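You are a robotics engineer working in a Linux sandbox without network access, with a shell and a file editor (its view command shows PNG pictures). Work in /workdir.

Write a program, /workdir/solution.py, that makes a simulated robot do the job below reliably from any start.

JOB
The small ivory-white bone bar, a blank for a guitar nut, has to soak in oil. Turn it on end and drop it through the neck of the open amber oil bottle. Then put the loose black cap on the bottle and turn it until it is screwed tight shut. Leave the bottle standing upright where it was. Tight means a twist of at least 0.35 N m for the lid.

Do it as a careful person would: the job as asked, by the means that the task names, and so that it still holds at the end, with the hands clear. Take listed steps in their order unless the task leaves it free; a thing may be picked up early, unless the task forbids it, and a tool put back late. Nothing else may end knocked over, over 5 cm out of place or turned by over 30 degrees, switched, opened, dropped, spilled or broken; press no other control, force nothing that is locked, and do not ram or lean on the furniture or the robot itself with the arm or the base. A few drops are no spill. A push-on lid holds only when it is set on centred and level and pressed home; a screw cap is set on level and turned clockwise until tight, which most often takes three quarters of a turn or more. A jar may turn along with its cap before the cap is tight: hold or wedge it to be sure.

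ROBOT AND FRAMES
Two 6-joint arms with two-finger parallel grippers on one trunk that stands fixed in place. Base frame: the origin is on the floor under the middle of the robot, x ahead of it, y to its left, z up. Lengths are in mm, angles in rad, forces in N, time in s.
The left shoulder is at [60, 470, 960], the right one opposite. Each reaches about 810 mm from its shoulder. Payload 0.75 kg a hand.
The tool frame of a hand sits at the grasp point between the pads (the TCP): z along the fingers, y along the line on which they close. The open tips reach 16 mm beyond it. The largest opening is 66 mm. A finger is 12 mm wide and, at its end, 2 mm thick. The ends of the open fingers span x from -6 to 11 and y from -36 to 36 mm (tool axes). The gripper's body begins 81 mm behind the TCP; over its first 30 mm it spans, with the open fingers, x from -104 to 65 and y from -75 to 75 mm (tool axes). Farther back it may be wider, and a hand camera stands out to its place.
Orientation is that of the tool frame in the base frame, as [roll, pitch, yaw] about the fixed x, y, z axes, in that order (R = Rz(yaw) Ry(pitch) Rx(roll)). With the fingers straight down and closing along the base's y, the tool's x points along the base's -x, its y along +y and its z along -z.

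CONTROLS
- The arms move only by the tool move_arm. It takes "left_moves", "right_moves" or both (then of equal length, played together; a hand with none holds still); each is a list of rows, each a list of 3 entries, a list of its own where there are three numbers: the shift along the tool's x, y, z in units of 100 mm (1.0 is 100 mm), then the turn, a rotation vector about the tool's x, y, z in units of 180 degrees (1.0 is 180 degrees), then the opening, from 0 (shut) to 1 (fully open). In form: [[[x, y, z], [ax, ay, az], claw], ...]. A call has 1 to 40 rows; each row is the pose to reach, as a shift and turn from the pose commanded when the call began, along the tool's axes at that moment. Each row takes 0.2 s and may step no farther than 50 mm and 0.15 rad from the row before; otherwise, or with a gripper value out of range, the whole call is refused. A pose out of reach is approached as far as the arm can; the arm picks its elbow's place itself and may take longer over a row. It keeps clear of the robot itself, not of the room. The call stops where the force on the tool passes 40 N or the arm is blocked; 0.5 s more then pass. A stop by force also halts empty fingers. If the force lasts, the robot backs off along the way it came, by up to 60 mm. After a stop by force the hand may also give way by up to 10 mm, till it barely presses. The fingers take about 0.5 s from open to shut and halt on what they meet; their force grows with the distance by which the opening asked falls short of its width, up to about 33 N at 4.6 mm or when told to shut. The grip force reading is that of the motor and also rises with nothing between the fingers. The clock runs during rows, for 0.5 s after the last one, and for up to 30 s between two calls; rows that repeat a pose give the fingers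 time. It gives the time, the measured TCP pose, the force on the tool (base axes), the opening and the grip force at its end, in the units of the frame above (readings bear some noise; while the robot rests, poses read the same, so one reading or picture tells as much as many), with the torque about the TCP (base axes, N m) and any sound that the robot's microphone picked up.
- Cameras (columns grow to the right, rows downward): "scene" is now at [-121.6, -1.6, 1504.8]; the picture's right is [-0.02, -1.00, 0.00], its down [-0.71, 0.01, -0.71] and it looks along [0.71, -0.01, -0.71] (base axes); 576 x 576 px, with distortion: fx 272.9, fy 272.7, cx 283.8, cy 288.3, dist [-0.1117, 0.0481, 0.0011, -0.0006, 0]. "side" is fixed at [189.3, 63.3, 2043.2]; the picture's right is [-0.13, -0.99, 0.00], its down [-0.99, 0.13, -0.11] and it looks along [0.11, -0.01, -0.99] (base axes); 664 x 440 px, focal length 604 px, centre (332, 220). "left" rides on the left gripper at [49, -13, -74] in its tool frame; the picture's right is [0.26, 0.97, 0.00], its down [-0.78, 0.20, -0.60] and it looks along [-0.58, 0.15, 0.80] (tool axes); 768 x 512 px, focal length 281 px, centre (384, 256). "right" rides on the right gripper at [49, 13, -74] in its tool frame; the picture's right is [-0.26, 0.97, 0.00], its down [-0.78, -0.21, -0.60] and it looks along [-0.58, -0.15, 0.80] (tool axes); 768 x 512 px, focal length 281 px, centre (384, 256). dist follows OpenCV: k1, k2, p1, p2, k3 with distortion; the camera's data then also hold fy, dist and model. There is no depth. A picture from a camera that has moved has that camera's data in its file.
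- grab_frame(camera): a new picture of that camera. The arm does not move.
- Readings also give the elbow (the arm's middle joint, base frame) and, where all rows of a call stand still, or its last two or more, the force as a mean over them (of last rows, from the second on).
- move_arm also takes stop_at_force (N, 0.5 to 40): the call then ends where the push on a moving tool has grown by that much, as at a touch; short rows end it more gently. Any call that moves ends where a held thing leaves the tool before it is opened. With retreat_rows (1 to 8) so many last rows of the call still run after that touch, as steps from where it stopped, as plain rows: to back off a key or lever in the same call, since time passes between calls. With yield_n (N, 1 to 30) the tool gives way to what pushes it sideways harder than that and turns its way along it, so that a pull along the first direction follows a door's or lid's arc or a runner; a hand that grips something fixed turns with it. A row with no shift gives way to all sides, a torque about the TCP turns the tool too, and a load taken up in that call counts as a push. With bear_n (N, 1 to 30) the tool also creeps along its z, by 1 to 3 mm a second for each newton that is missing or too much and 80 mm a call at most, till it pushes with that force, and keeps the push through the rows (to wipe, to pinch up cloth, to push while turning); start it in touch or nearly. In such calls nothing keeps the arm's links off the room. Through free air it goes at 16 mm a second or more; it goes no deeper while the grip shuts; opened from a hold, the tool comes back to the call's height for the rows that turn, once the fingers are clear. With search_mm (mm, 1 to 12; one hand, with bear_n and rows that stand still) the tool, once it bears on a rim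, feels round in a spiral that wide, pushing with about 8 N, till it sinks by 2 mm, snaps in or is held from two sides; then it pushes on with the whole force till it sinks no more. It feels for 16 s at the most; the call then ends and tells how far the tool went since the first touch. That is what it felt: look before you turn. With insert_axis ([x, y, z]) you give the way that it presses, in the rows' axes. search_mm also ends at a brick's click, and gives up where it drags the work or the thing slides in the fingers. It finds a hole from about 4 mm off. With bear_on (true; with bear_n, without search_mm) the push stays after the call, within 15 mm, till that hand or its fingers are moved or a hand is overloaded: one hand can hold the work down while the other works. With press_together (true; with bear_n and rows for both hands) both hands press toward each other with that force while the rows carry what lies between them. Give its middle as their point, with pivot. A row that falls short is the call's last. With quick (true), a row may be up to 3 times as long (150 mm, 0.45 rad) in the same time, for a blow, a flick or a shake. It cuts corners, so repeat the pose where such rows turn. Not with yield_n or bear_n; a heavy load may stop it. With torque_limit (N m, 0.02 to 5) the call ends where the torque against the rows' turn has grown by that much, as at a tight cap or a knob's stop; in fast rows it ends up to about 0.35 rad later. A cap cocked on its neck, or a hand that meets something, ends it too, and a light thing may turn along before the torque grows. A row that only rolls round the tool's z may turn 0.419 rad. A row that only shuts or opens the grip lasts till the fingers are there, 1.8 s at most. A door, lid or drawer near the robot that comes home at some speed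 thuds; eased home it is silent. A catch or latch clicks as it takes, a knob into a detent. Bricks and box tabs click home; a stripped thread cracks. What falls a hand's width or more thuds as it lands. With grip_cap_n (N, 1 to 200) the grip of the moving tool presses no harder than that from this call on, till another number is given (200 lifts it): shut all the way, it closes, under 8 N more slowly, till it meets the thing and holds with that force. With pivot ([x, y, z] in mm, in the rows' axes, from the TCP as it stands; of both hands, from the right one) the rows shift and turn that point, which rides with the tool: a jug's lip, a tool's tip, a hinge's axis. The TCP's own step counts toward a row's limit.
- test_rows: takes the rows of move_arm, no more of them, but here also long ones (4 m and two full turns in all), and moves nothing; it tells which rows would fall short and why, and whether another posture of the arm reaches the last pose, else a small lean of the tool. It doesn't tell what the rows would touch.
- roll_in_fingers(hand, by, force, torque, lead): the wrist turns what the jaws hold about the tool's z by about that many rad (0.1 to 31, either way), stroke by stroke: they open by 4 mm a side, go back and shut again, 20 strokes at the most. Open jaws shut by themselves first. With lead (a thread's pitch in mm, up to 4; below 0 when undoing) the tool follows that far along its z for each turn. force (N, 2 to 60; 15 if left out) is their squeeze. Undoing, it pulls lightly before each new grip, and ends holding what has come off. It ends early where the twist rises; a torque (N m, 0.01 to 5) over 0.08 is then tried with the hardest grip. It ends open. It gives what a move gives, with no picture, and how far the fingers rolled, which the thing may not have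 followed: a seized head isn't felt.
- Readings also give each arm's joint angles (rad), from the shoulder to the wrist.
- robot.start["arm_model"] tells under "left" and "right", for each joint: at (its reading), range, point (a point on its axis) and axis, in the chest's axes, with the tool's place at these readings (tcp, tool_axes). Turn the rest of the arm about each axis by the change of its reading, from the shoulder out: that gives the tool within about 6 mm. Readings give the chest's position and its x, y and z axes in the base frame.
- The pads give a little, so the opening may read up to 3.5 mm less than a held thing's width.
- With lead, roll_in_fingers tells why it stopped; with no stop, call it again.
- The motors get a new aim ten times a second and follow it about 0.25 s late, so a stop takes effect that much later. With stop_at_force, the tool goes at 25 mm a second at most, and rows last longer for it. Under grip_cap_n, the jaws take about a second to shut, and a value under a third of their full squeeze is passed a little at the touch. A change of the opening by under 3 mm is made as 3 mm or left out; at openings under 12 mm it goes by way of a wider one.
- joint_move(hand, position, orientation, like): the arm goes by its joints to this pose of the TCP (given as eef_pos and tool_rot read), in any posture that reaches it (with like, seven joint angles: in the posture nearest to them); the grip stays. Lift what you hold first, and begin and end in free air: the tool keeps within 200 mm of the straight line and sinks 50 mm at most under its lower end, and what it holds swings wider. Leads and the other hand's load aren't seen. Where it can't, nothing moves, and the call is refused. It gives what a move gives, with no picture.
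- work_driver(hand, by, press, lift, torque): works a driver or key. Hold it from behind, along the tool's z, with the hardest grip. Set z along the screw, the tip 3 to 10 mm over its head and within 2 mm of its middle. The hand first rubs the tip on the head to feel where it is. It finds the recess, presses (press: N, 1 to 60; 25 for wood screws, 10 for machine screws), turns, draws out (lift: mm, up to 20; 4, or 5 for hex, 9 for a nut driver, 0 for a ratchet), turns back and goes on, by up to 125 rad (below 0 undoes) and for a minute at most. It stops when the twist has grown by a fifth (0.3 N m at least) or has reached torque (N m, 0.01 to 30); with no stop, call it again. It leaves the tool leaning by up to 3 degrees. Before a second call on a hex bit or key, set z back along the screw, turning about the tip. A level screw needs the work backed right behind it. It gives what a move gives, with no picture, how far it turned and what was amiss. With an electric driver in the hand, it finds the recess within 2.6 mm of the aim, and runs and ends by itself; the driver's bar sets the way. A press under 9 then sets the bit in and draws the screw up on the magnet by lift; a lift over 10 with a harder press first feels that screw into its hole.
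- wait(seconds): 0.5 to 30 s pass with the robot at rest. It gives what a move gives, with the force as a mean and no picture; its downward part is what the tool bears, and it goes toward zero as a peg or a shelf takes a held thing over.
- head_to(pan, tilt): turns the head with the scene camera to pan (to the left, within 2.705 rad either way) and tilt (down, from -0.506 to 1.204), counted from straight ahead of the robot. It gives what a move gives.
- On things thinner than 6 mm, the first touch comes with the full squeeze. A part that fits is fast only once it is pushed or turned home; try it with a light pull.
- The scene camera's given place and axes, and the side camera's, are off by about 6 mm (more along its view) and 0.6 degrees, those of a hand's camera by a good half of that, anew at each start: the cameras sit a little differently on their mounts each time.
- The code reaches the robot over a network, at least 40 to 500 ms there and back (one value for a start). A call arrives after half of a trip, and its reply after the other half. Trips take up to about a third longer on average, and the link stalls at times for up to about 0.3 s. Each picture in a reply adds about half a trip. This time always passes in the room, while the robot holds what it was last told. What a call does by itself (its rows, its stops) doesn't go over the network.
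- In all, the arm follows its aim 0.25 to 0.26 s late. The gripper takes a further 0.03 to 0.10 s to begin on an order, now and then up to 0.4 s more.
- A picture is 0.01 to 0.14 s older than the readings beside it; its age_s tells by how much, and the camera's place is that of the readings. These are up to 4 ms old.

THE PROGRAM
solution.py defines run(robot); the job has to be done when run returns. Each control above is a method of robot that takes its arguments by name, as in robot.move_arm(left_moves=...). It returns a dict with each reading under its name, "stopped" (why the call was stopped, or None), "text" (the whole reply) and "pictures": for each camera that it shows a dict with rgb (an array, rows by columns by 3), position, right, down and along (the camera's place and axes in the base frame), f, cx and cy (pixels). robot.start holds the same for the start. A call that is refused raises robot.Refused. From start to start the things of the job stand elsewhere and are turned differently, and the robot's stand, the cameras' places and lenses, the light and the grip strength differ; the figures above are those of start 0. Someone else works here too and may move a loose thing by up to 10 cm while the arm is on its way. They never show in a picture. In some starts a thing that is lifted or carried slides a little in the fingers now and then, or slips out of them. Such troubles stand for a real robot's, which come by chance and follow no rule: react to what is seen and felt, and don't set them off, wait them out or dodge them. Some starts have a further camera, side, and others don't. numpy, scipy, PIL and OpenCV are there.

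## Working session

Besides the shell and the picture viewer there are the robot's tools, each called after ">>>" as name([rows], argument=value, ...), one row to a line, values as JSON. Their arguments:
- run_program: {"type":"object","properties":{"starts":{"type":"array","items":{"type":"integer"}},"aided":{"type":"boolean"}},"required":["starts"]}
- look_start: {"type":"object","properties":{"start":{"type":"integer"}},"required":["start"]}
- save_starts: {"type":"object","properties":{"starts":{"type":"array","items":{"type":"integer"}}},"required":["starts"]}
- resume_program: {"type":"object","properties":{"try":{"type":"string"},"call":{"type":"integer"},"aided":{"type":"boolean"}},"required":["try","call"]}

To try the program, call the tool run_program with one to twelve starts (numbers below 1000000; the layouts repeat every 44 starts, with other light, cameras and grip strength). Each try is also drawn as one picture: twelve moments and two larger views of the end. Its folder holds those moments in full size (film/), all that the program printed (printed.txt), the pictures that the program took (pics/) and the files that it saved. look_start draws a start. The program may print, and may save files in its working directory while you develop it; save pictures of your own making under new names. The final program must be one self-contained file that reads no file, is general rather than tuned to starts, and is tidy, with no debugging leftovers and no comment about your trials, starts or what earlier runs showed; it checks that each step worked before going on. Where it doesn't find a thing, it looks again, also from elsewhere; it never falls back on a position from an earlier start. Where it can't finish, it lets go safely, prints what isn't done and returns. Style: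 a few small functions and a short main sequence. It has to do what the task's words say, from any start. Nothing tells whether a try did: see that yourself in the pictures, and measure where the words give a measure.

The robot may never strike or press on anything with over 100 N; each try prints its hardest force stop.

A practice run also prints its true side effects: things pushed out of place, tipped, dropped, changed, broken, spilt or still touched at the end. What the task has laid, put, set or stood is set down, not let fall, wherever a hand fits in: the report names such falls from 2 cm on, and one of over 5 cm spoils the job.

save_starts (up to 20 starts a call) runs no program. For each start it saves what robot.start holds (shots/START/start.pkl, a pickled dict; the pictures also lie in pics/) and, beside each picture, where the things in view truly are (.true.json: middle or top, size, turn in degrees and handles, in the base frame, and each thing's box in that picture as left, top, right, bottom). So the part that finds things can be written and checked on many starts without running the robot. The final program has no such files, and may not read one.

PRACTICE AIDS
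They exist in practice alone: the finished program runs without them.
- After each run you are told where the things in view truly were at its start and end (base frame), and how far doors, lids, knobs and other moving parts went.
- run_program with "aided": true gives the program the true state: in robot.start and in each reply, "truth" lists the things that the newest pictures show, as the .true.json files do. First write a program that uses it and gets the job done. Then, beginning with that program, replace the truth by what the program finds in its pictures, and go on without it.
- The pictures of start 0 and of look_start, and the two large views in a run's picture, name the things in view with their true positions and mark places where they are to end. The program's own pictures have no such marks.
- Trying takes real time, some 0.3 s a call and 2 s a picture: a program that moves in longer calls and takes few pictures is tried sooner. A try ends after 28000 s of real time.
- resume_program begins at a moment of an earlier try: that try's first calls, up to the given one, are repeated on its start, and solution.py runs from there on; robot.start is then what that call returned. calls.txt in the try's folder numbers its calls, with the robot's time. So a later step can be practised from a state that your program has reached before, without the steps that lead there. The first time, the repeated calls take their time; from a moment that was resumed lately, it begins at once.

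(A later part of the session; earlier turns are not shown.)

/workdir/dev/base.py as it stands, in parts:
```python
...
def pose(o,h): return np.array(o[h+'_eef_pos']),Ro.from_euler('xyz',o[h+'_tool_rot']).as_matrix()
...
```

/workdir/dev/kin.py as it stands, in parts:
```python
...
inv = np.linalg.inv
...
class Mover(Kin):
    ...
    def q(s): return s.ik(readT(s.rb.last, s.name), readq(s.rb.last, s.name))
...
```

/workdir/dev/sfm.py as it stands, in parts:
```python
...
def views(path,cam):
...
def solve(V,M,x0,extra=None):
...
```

View /workdir/pics/a.png

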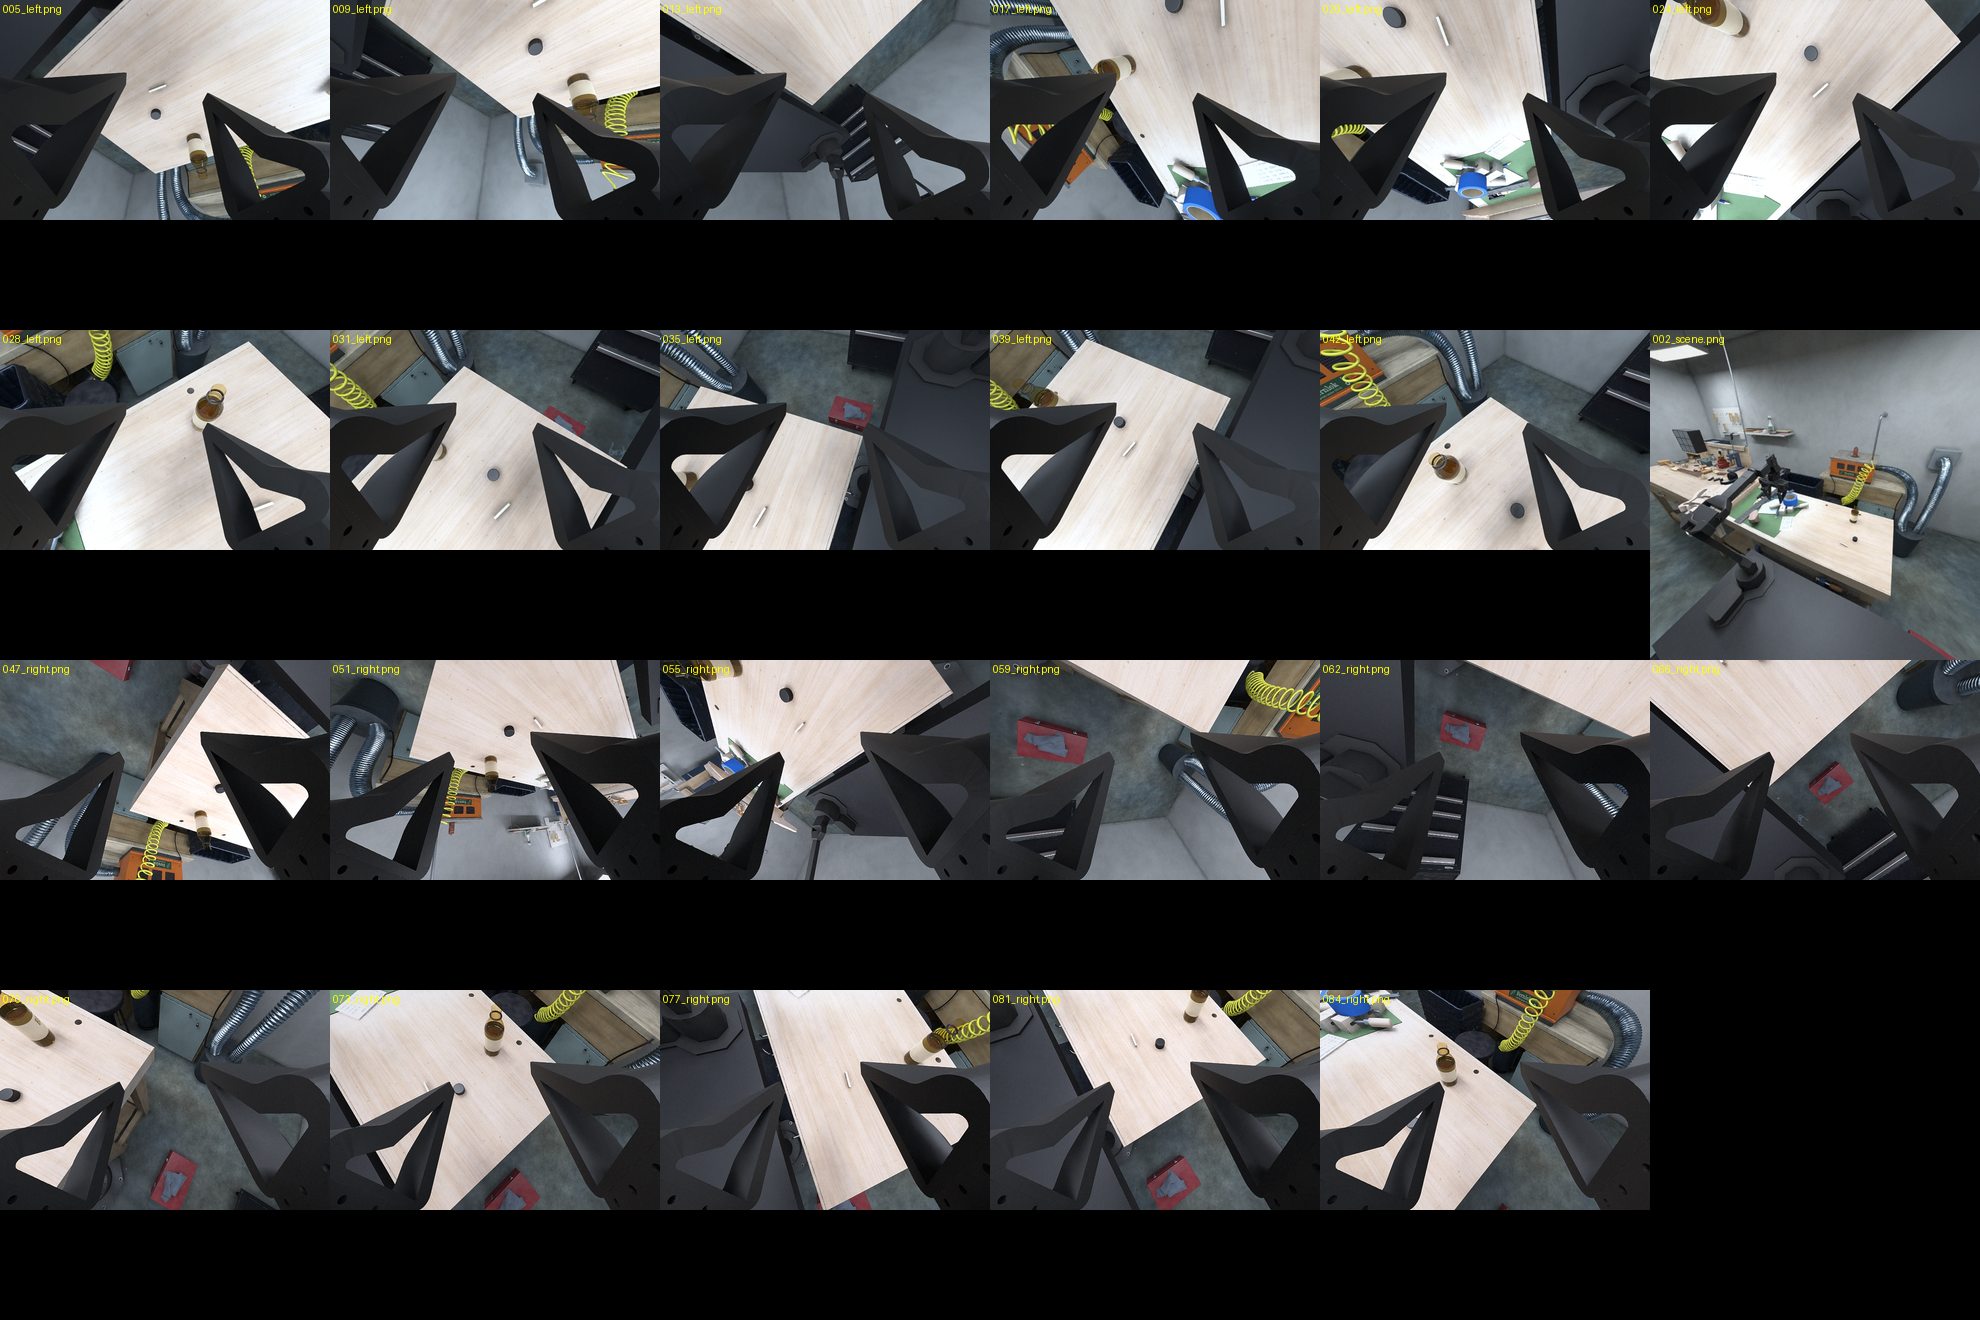

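View /workdir/pics/b.png

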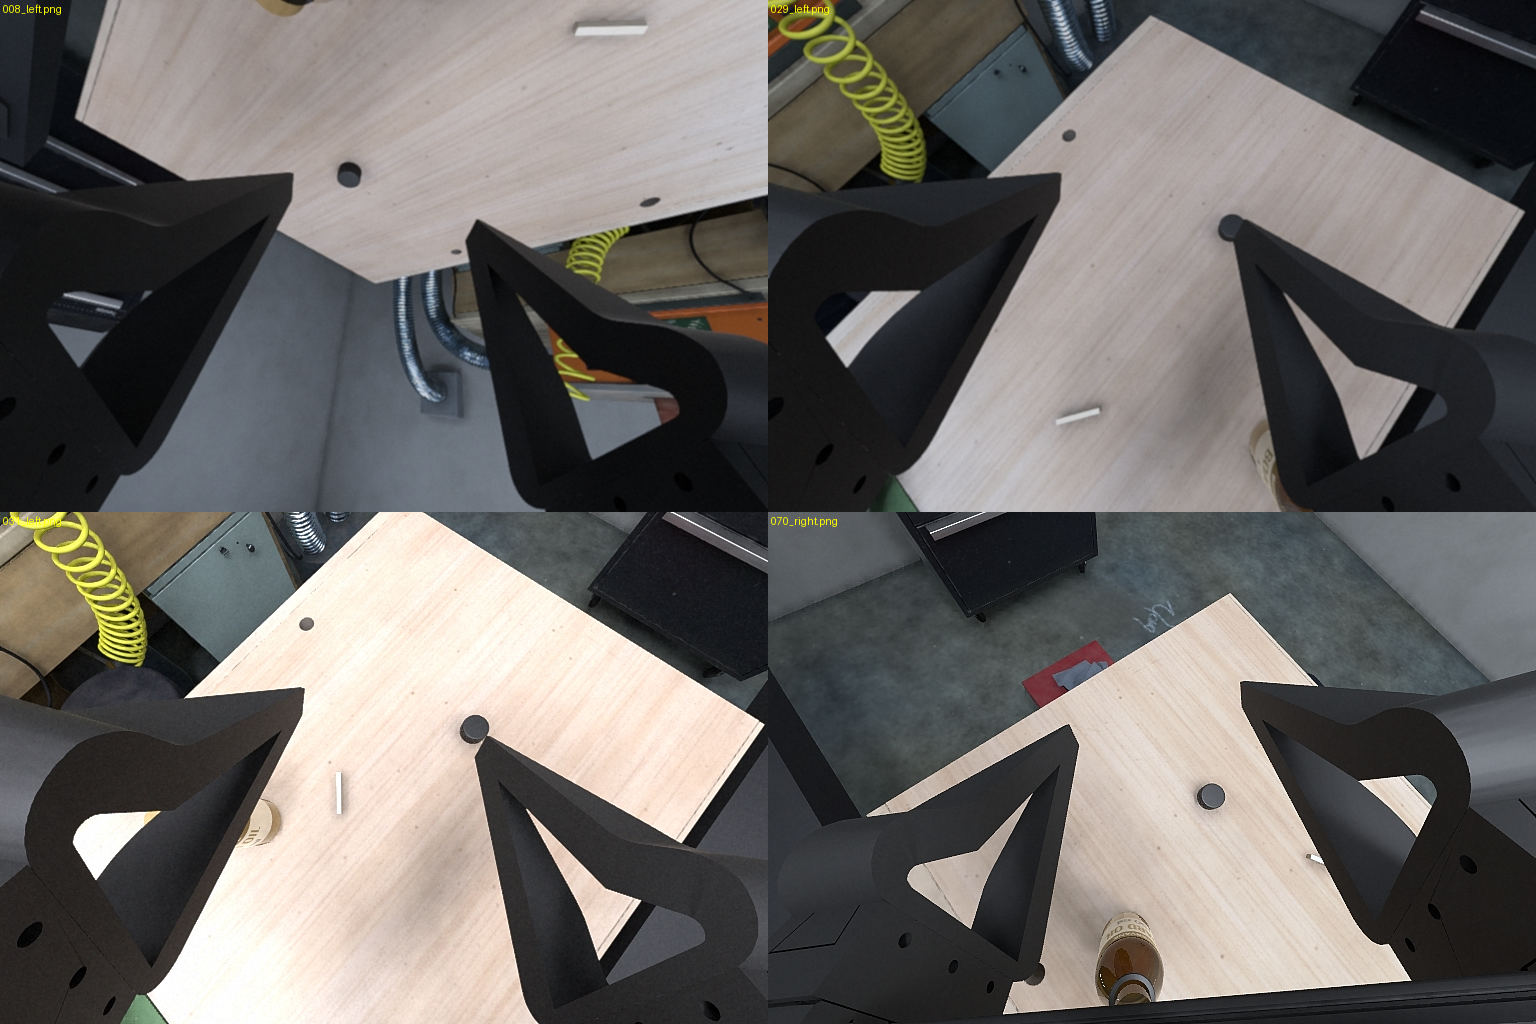

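```bash
cd /workdir; mkdir -p src; cat > src/a_geom.py <<'E'
"""Drop the bone nut blank into the oil bottle and screw the cap on tight.

Both arms first calibrate themselves on the wood grain of the bench, so that hand cameras and fingers share one
exact frame. Lengths are in mm, angles in rad, poses are 4 x 4 matrices in that frame.
"""
import itertools

import cv2
import numpy as np
from numpy.linalg import inv, norm
from scipy.ndimage import map_coordinates
from scipy.spatial.transform import Rotation

X, Y, Z = np.eye(3)
DEG = np.pi / 180
BENCH = 900.0                                   # height of the bench top


class Failed(Exception):
    """A step could not be done."""


# ---------------------------------------------------------------- geometry

def rot(axis, angle=1.0):
    return cv2.Rodrigues(np.asarray(axis, float) * angle)[0]


def rotvec(R):
    return Rotation.from_matrix(R[:3, :3]).as_rotvec()


def frame(R=np.eye(3), p=(0, 0, 0)):
    T = np.eye(4)
    T[:3, :3], T[:3, 3] = R, p
    return T


def twist(x):
    return frame(rot(x[:3]), x[3:6])


def apply(T, points):
    return np.asarray(points, float) @ T[:3, :3].T + T[:3, 3]


def shifted(T, by):
    return frame(p=by) @ T


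def aim(heading, pitch, roll=0.0):
    """Tool axes with the fingers swung up from straight down by pitch, toward heading."""
    return rot(Z, heading) @ rot(Y, -pitch) @ np.diag([-1.0, 1, -1]) @ rot(Z, roll)


def fit(residual, x, sigma, widths, prior=None):
    """Robust Gauss-Newton fit with Gaussian priors; one step for each outlier width."""
    x, sigma = np.array(x, float), np.asarray(sigma, float)
    prior = x.copy() if prior is None else prior
    for width in widths:
        r = residual(x)
        J = np.array([(residual(x + step) - r) * 1e3 for step in np.diag(sigma * 1e-3)]).T
        Jw = J.T / (width ** 2 + r ** 2)
        x -= sigma * np.linalg.solve(Jw @ J + np.eye(len(x)), Jw @ r + (x - prior) / sigma)
    return x


E
cat > src/b_kin.py <<'E'
# ---------------------------------------------------------------- one arm

JOINTS = [0, 1, 3, 4, 5, 6]
PARK = np.array([0, -0.337, 1.585, 0, 1.9, 0])


class Kinematics:
    """Closed-form model of an arm, and the errors (base, joint zeros, camera mount) between readings and truth."""

    def __init__(self, start, name):
        model = start["arm_model"][name]
        points = np.array(model["point"])
        upper = points[3] - points[1]
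        self.name, self.sign = name, model["axis"][0][2]
        self.shoulder = points[1] + start["chest position"]
        self.links = norm(upper), norm(points[5] - points[3]), norm(model["tcp"] - points[5])
        self.bend = np.arctan2(upper @ rot(Z, self.sign * model["at"][0]) @ X, upper[2]) - model["at"][1]
        self.limits = np.array(model["range"])[JOINTS]
        self.set_errors(np.zeros(17))

    def set_errors(self, x):
        self.base = frame(p=self.shoulder) @ twist(x[:6]) @ frame(p=-self.shoulder)
        self.zeros = np.r_[0, x[6:11]]
        self.mount = twist(x[11:])

    def fk(self, q):
        turn = rot(Z, self.sign * q[0])
        forearm = turn @ rot(Y, q[1] + q[2] - np.pi / 2)
        R = forearm @ rot(X, self.sign * q[3]) @ rot(Y, q[4]) @ rot(X, self.sign * q[5]) @ rot(Y, np.pi / 2)
        directions = [turn @ rot(Y, q[1] + self.bend) @ Z, forearm[:, 0], R[:, 2]]
        return frame(R, self.shoulder + np.dot(self.links, directions))

    def ik(self, T, near):
        """Joint angles for T with the wrist posture nearest to near; None if out of reach."""
        a, b, hand = self.links
        wrist = T[:3, 3] - T[:3, 2] * hand - self.shoulder
        d = norm(wrist)
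        if not 100 < d < a + b:
            return None
        heading, rise = np.arctan2(wrist[1], wrist[0]), np.arcsin(wrist[2] / d)
        lift = np.pi / 2 - rise - np.arccos((a * a + d * d - b * b) / (2 * a * d)) - self.bend
        dip = np.arccos((b * b + d * d - a * a) / (2 * b * d)) - rise
        M = (rot(Z, heading) @ rot(Y, dip)).T @ T[:3, :3] @ rot(Y, -np.pi / 2)
        both = [np.array([self.sign * heading, lift, dip + np.pi / 2 - lift,
                          self.sign * np.arctan2(k * M[1, 0], -k * M[2, 0]), k * np.arccos(np.clip(M[0, 0], -1, 1)),
                          self.sign * np.arctan2(k * M[0, 1], k * M[0, 2])]) for k in (1, -1)]
        return min(both, key=lambda q: np.abs(q - near).sum())

    def true_pose(self, q):
        return self.base @ self.fk(q + self.zeros)

    def correction(self, q):
        """Takes a pose read at joint angles q to the true one."""
        return self.true_pose(q) @ inv(self.fk(q))


E
cat > src/c_view.py <<'E'
# ---------------------------------------------------------------- pictures

MAP_ORIGIN, MAP_STEP, MAP_SIZE = np.array([210.0, -480.0]), 0.8, (720, 1200)


class View:
    """A hand camera's picture with the camera's true pose."""

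    def __init__(self, arm, q, picture):
        self.arm, self.q, self.rgb = arm, q, picture["rgb"].astype(np.float32)
        axes = np.array([picture[key] for key in ("right", "down", "along")]).T
        self.read = frame(Rotation.from_matrix(axes).as_matrix(), picture["position"])
        f = picture["f"]
        self.K = np.array([[f, 0, picture["cx"] - 0.5], [0, f, picture["cy"] - 0.5], [0, 0, 1]])
        self.update()

    def update(self):
        self.T = self.arm.correction(self.q) @ self.read @ self.arm.mount
        self.eye = self.T[:3, 3]

    def project(self, points):
        p = (points - self.eye) @ self.T[:3, :3] @ self.K.T
        return p[..., :2] / np.maximum(p[..., 2:], 1e-3)

    def on_plane(self, pixels, z=BENCH):
        rays = np.c_[pixels, np.ones(len(pixels))] @ inv(self.K).T @ self.T[:3, :3].T
        return self.eye + rays * (z - self.eye[2]) / rays[:, 2:]

    def from_above(self, image, z=BENCH, step=MAP_STEP):
        """The image laid onto the plane at height z; zero where that is not seen, or only at a flat angle."""
        size = tuple(int(n * MAP_STEP / step) for n in MAP_SIZE)
        corner = np.r_[MAP_ORIGIN, z] - self.eye
        H = self.K @ self.T[:3, :3].T @ np.c_[X * step, Y * step, corner]
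        out = cv2.warpPerspective(image, H, size, flags=cv2.WARP_INVERSE_MAP | cv2.INTER_LINEAR)
        i, j = np.arange(size[0])[None], np.arange(size[1])[:, None]
        far = np.hypot(corner[0] + i * step, corner[1] + j * step) > -2 * corner[2]
        out[far | (H[2, 0] * i + H[2, 1] * j + H[2, 2] < 1)] = 0
        return out

    def pale(self):
        """Pixels that are about as bright as the bench."""
        grey = cv2.GaussianBlur(self.rgb.min(2), (0, 0), 1)
        return grey > 0.55 * np.percentile(grey, 92)


def disc(radius):
    return cv2.getStructuringElement(cv2.MORPH_ELLIPSE, (2 * int(radius) + 1,) * 2)


def masked_blur(image, mask, sigma):
    return cv2.GaussianBlur(image * mask, (0, 0), sigma) / (cv2.GaussianBlur(mask, (0, 0), sigma) + 1e-4)


# ---------------------------------------------------------------- calibration

ERROR_SIZES = np.r_[0.5 * DEG, 0.5 * DEG, 2 * DEG, 1, 1, 4, [3 * DEG] * 5, [0.4 * DEG] * 3, 3, 3, 5]


def grain_features(view):
    """SIFT features of the bench's grain seen from above: places on the bench, pixels, descriptors."""
    mask = view.from_above(cv2.erode(view.pale().astype(np.float32), disc(3))) > 0.99
    if mask.sum() < 5000:
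        return None
    grey, weight = view.from_above(np.log(view.rgb.mean(2) + 5)), mask.astype(np.float32)
    grain = (masked_blur(grey, weight, 1.0) - masked_blur(grey, weight, 6)) * weight
    grain = np.clip(128 + 22 * grain / (np.median(np.abs(grain[mask])) + 1e-4), 0, 255).astype(np.uint8)
    sift = cv2.SIFT_create(1200, contrastThreshold=0.01, edgeThreshold=20)
    keys, descriptors = sift.detectAndCompute(grain, cv2.erode(mask.astype(np.uint8), disc(6)))
    if len(keys) < 20:
        return None
    places = MAP_ORIGIN + MAP_STEP * np.array([key.pt for key in keys])
    return places, view.project(np.c_[places, np.full(len(places), BENCH)]), descriptors


def match_grain(a, b):
    """Pixels of the same spots of the bench in two views."""
    near = (norm(a[0][:, None] - b[0], axis=2) < 90).astype(np.uint8)
    best = cv2.BFMatcher().knnMatch(a[2], b[2], 2, mask=near)
    pairs = np.array([(m[0].queryIdx, m[0].trainIdx) for m in best
                      if len(m) == 2 and m[0].distance < 0.8 * m[1].distance])
    if len(pairs) < 12:
        return None
    good = cv2.findHomography(a[0][pairs[:, 0]], b[0][pairs[:, 1]], cv2.RANSAC, 1.5)[1].ravel() > 0
    pairs = pairs[good][::1 + good.sum() // 80]
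    return (a[1][pairs[:, 0]], b[1][pairs[:, 1]]) if len(pairs) >= 10 else None


def calibrate(arms, views):
    """Fits both arms' errors so that all views agree on the bench. Returns each view's count of agreeing matches."""
    seen = [(view, features) for view in views if (features := grain_features(view))]
    links = [(v, w, *pixels) for (v, a), (w, b) in itertools.combinations(seen, 2) if (pixels := match_grain(a, b))]

    def gaps(x):
        for arm, errors in zip(arms, x.reshape(2, -1)):
            arm.set_errors(errors)
        for view in views:
            view.update()
        return [(v.on_plane(a) - w.on_plane(b))[:, :2] for v, w, a, b in links]

    if not links:
        return [0] * len(views)
    x = fit(lambda x: np.concatenate(gaps(x)).ravel(), np.zeros(34), np.tile(ERROR_SIZES, 2),
            [30, 10, 5, 2, 1, 0.5, 0.5, 0.5])
    agree = [(norm(gap, axis=1) < 1).sum() for gap in gaps(x)]
    calibrate.x = x; calibrate.med = np.median(np.abs(np.concatenate(gaps(x))))  #DEV
    return [sum(n for n, link in zip(agree, links) if view in link[:2]) for view in views]


E
cat > dev/off.py <<'E'
import pickle, sys, time, os, numpy as np
np.set_printoptions(precision=1,suppress=True,linewidth=200)
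def load_src(*parts):
    import glob
    g={}
    exec(compile(''.join(open(f).read() for f in sorted(glob.glob('/workdir/src/*.py')) if not parts or os.path.basename(f)[0] in parts),'src','exec'),g); return g
def load_views(g,d):
    L=pickle.load(open(d+'/log.pkl','rb')); st=L[0][2]
    arms={h:g['Kinematics'](st,h) for h in ('left','right')}; V=[]
    for n,k,o in L:
        if 'left_eef_pos' in o: last=o
        if n=='grab_frame' and k['camera'] in arms:
            h=k['camera']; v=g['View'](arms[h],np.array(last[h+'_joint angles'])[g['JOINTS']],o['pictures'][h]); v.last=last; V.append(v)
    return arms,V,L
E
cat > dev/t_cal.py <<'E'
from off import *
g=load_src('a','b','c')
for d in sys.argv[1:]:
    arms,V,L=load_views(g,d); t=time.time()
    n=g['calibrate'](list(arms.values()),V); x=g['calibrate'].x.reshape(2,-1)
    print(d,'%.1fs'%(time.time()-t),np.array(n),'med %.3f'%g['calibrate'].med)
    for e in x: print('  base',np.degrees(e[:3]).round(2),e[3:6],'zeros',np.degrees(e[6:11]),'mount',np.degrees(e[11:14]),e[14:])
    np.save(d+'/cal.npy',x)
E
python3 dev/t_cal.py runs/007_start*
```

```text
runs/007_start0 15.8s [ 358  832  613  651  546  783  720  915  826  776  866 1031 1052  908  675  542  918  998 1026  853 1054  729] med 0.275
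  base [ 0.1 -0.4 -0.6] [-0.  -0.8  2.3] zeros [ 0.1  1.  -1.4 -2.1  1.7] mount [-0.1 -0.9  0.8] [ 1.6 -0.1 -0.4]
  base [-0.1  0.2  0.2] [ 0.   0.8 -0.3] zeros [ 0.1 -0.8 -1.3  1.4  1.5] mount [-0.1  0.8 -1.4] [ 0.   2.3 -1. ]
runs/007_start12 17.1s [389 494 579 270 102 466 325 666 566 425 433 810 957 746 622 532 940 790 845 681 820 774] med 0.302
  base [ 0.3  1.1 -0.5] [-0.2 -2.  -1.5] zeros [-1.2  0.1 -2.   2.7  2.9] mount [-0.1 -0.3 -0.5] [-3.1 -1.1 -0.1]
  base [-0.3  0.3  1.2] [0.2 2.  1.6] zeros [-0.3  0.1 -2.9  2.   0.5] mount [-0.1  1.8 -1.8] [-0.7 -0.2 -8. ]
runs/007_start20 16.2s [ 15 319 487  91  70 420 404 446 345 360 241 739 855 611 575 569 756 725 767 333 852 590] med 0.275
  base [-0.2 -0.4 -0. ] [ 1.1 -0.6 -3.6] zeros [ 0.6 -0.6  0.3  0.2  2.7] mount [-0.3  0.1  0.4] [ 2.   2.7 -9.1]
  base [-0.1  0.1  0.4] [-1.1  0.6  0.2] zeros [-0.  -0.3 -1.8 -0.5  1.6] mount [-0.2  1.9 -2.1] [-4.7  3.5 -7.7]
runs/007_start24 16.3s [ 955  936  628  704  754  782  967 1051  808 1007  777  568  887  671  324  360  712  570  785  737  481  696] med 0.286
  base [-0.1 -0.1  0.7] [ 0.1 -1.2 -0.9] zeros [ 0.3 -0.3  0.5 -0.6  0.2] mount [ 0.  -1.5  1.9] [1.  1.1 2. ]
  base [-0.1  0.1  1.1] [-0.1  1.2  2.6] zeros [ 0.3 -0.2 -2.4 -3.1 -0.6] mount [-0.2 -1.   1.2] [5.6 1.2 2.8]
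```

```bash
cd /workdir; ls . dev src runs; wc -l src/* dev/*; cat src/a_geom.py src/b_kin.py src/c_view.py
```

```text
.:
dev
pics
runs
shots
solution.py
src
start0
t0.py
t1.py
t2.py

dev:
base.py
e1.py
e2.py
e3.py
e4.py
fitarm.py
fric.py
kin.py
mont.py
off.py
sfm.py
t_cal.py

runs:
004_start5
005_start5
005_start7
006_start5
007_start0
007_start12
007_start20
007_start24

src:
a_geom.py
b_kin.py
c_view.py
   67 src/a_geom.py
   56 src/b_kin.py
  108 src/c_view.py
   43 dev/base.py
   15 dev/e1.py
   16 dev/e2.py
   15 dev/e3.py
   19 dev/e4.py
   45 dev/fitarm.py
   24 dev/fric.py
   50 dev/kin.py
   12 dev/mont.py
   14 dev/off.py
  104 dev/sfm.py
    8 dev/t_cal.py
  596 total
"""Drop the bone nut blank into the oil bottle and screw the cap on tight.

Both arms first calibrate themselves on the wood grain of the bench, so that hand cameras and fingers share one
exact frame. Lengths are in mm, angles in rad, poses are 4 x 4 matrices in that frame.
"""
import itertools

import cv2
import numpy as np
from numpy.linalg import inv, norm
from scipy.ndimage import map_coordinates
from scipy.spatial.transform import Rotation

X, Y, Z = np.eye(3)
DEG = np.pi / 180
BENCH = 900.0                                   # height of the bench top


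class Failed(Exception):
    """A step could not be done."""


# ---------------------------------------------------------------- geometry

def rot(axis, angle=1.0):
    return cv2.Rodrigues(np.asarray(axis, float) * angle)[0]


def rotvec(R):
    return Rotation.from_matrix(R[:3, :3]).as_rotvec()


def frame(R=np.eye(3), p=(0, 0, 0)):
    T = np.eye(4)
    T[:3, :3], T[:3, 3] = R, p
    return T


def twist(x):
    return frame(rot(x[:3]), x[3:6])


def apply(T, points):
    return np.asarray(points, float) @ T[:3, :3].T + T[:3, 3]


def shifted(T, by):
    return frame(p=by) @ T


def aim(heading, pitch, roll=0.0):
    """Tool axes with the fingers swung up from straight down by pitch, toward heading."""
    return rot(Z, heading) @ rot(Y, -pitch) @ np.diag([-1.0, 1, -1]) @ rot(Z, roll)


def fit(residual, x, sigma, widths, prior=None):
    """Robust Gauss-Newton fit with Gaussian priors; one step for each outlier width."""
    x, sigma = np.array(x, float), np.asarray(sigma, float)
    prior = x.copy() if prior is None else prior
    for width in widths:
        r = residual(x)
        J = np.array([(residual(x + step) - r) * 1e3 for step in np.diag(sigma * 1e-3)]).T
        Jw = J.T / (width ** 2 + r ** 2)
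        x -= sigma * np.linalg.solve(Jw @ J + np.eye(len(x)), Jw @ r + (x - prior) / sigma)
    return x


# ---------------------------------------------------------------- one arm

JOINTS = [0, 1, 3, 4, 5, 6]
PARK = np.array([0, -0.337, 1.585, 0, 1.9, 0])


class Kinematics:
    """Closed-form model of an arm, and the errors (base, joint zeros, camera mount) between readings and truth."""

    def __init__(self, start, name):
        model = start["arm_model"][name]
        points = np.array(model["point"])
        upper = points[3] - points[1]
        self.name, self.sign = name, model["axis"][0][2]
        self.shoulder = points[1] + start["chest position"]
        self.links = norm(upper), norm(points[5] - points[3]), norm(model["tcp"] - points[5])
        self.bend = np.arctan2(upper @ rot(Z, self.sign * model["at"][0]) @ X, upper[2]) - model["at"][1]
        self.limits = np.array(model["range"])[JOINTS]
        self.set_errors(np.zeros(17))

    def set_errors(self, x):
        self.base = frame(p=self.shoulder) @ twist(x[:6]) @ frame(p=-self.shoulder)
        self.zeros = np.r_[0, x[6:11]]
        self.mount = twist(x[11:])

    def fk(self, q):
        turn = rot(Z, self.sign * q[0])
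        forearm = turn @ rot(Y, q[1] + q[2] - np.pi / 2)
        R = forearm @ rot(X, self.sign * q[3]) @ rot(Y, q[4]) @ rot(X, self.sign * q[5]) @ rot(Y, np.pi / 2)
        directions = [turn @ rot(Y, q[1] + self.bend) @ Z, forearm[:, 0], R[:, 2]]
        return frame(R, self.shoulder + np.dot(self.links, directions))

    def ik(self, T, near):
        """Joint angles for T with the wrist posture nearest to near; None if out of reach."""
        a, b, hand = self.links
        wrist = T[:3, 3] - T[:3, 2] * hand - self.shoulder
        d = norm(wrist)
        if not 100 < d < a + b:
            return None
        heading, rise = np.arctan2(wrist[1], wrist[0]), np.arcsin(wrist[2] / d)
        lift = np.pi / 2 - rise - np.arccos((a * a + d * d - b * b) / (2 * a * d)) - self.bend
        dip = np.arccos((b * b + d * d - a * a) / (2 * b * d)) - rise
        M = (rot(Z, heading) @ rot(Y, dip)).T @ T[:3, :3] @ rot(Y, -np.pi / 2)
        both = [np.array([self.sign * heading, lift, dip + np.pi / 2 - lift,
                          self.sign * np.arctan2(k * M[1, 0], -k * M[2, 0]), k * np.arccos(np.clip(M[0, 0], -1, 1)),
                          self.sign * np.arctan2(k * M[0, 1], k * M[0, 2])]) for k in (1, -1)]
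        return min(both, key=lambda q: np.abs(q - near).sum())

    def true_pose(self, q):
        return self.base @ self.fk(q + self.zeros)

    def correction(self, q):
        """Takes a pose read at joint angles q to the true one."""
        return self.true_pose(q) @ inv(self.fk(q))


# ---------------------------------------------------------------- pictures

MAP_ORIGIN, MAP_STEP, MAP_SIZE = np.array([210.0, -480.0]), 0.8, (720, 1200)


class View:
    """A hand camera's picture with the camera's true pose."""

    def __init__(self, arm, q, picture):
        self.arm, self.q, self.rgb = arm, q, picture["rgb"].astype(np.float32)
        axes = np.array([picture[key] for key in ("right", "down", "along")]).T
        self.read = frame(Rotation.from_matrix(axes).as_matrix(), picture["position"])
        f = picture["f"]
        self.K = np.array([[f, 0, picture["cx"] - 0.5], [0, f, picture["cy"] - 0.5], [0, 0, 1]])
        self.update()

    def update(self):
        self.T = self.arm.correction(self.q) @ self.read @ self.arm.mount
        self.eye = self.T[:3, 3]

    def project(self, points):
        p = (points - self.eye) @ self.T[:3, :3] @ self.K.T
        return p[..., :2] / np.maximum(p[..., 2:], 1e-3)

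    def on_plane(self, pixels, z=BENCH):
        rays = np.c_[pixels, np.ones(len(pixels))] @ inv(self.K).T @ self.T[:3, :3].T
        return self.eye + rays * (z - self.eye[2]) / rays[:, 2:]

    def from_above(self, image, z=BENCH, step=MAP_STEP):
        """The image laid onto the plane at height z; zero where that is not seen, or only at a flat angle."""
        size = tuple(int(n * MAP_STEP / step) for n in MAP_SIZE)
        corner = np.r_[MAP_ORIGIN, z] - self.eye
        H = self.K @ self.T[:3, :3].T @ np.c_[X * step, Y * step, corner]
        out = cv2.warpPerspective(image, H, size, flags=cv2.WARP_INVERSE_MAP | cv2.INTER_LINEAR)
        i, j = np.arange(size[0])[None], np.arange(size[1])[:, None]
        far = np.hypot(corner[0] + i * step, corner[1] + j * step) > -2 * corner[2]
        out[far | (H[2, 0] * i + H[2, 1] * j + H[2, 2] < 1)] = 0
        return out

    def pale(self):
        """Pixels that are about as bright as the bench."""
        grey = cv2.GaussianBlur(self.rgb.min(2), (0, 0), 1)
        return grey > 0.55 * np.percentile(grey, 92)


def disc(radius):
    return cv2.getStructuringElement(cv2.MORPH_ELLIPSE, (2 * int(radius) + 1,) * 2)


def masked_blur(image, mask, sigma):
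    return cv2.GaussianBlur(image * mask, (0, 0), sigma) / (cv2.GaussianBlur(mask, (0, 0), sigma) + 1e-4)


# ---------------------------------------------------------------- calibration

ERROR_SIZES = np.r_[0.5 * DEG, 0.5 * DEG, 2 * DEG, 1, 1, 4, [3 * DEG] * 5, [0.4 * DEG] * 3, 3, 3, 5]


def grain_features(view):
    """SIFT features of the bench's grain seen from above: places on the bench, pixels, descriptors."""
    mask = view.from_above(cv2.erode(view.pale().astype(np.float32), disc(3))) > 0.99
    if mask.sum() < 5000:
        return None
    grey, weight = view.from_above(np.log(view.rgb.mean(2) + 5)), mask.astype(np.float32)
    grain = (masked_blur(grey, weight, 1.0) - masked_blur(grey, weight, 6)) * weight
    grain = np.clip(128 + 22 * grain / (np.median(np.abs(grain[mask])) + 1e-4), 0, 255).astype(np.uint8)
    sift = cv2.SIFT_create(1200, contrastThreshold=0.01, edgeThreshold=20)
    keys, descriptors = sift.detectAndCompute(grain, cv2.erode(mask.astype(np.uint8), disc(6)))
    if len(keys) < 20:
        return None
    places = MAP_ORIGIN + MAP_STEP * np.array([key.pt for key in keys])
    return places, view.project(np.c_[places, np.full(len(places), BENCH)]), descriptors


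def match_grain(a, b):
    """Pixels of the same spots of the bench in two views."""
    near = (norm(a[0][:, None] - b[0], axis=2) < 90).astype(np.uint8)
    best = cv2.BFMatcher().knnMatch(a[2], b[2], 2, mask=near)
    pairs = np.array([(m[0].queryIdx, m[0].trainIdx) for m in best
                      if len(m) == 2 and m[0].distance < 0.8 * m[1].distance])
    if len(pairs) < 12:
        return None
    good = cv2.findHomography(a[0][pairs[:, 0]], b[0][pairs[:, 1]], cv2.RANSAC, 1.5)[1].ravel() > 0
    pairs = pairs[good][::1 + good.sum() // 80]
    return (a[1][pairs[:, 0]], b[1][pairs[:, 1]]) if len(pairs) >= 10 else None


def calibrate(arms, views):
    """Fits both arms' errors so that all views agree on the bench. Returns each view's count of agreeing matches."""
    seen = [(view, features) for view in views if (features := grain_features(view))]
    links = [(v, w, *pixels) for (v, a), (w, b) in itertools.combinations(seen, 2) if (pixels := match_grain(a, b))]

    def gaps(x):
        for arm, errors in zip(arms, x.reshape(2, -1)):
            arm.set_errors(errors)
        for view in views:
            view.update()
        return [(v.on_plane(a) - w.on_plane(b))[:, :2] for v, w, a, b in links]

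    if not links:
        return [0] * len(views)
    x = fit(lambda x: np.concatenate(gaps(x)).ravel(), np.zeros(34), np.tile(ERROR_SIZES, 2),
            [30, 10, 5, 2, 1, 0.5, 0.5, 0.5])
    agree = [(norm(gap, axis=1) < 1).sum() for gap in gaps(x)]
    calibrate.x = x; calibrate.med = np.median(np.abs(np.concatenate(gaps(x))))  #DEV
    return [sum(n for n, link in zip(agree, links) if view in link[:2]) for view in views]
```

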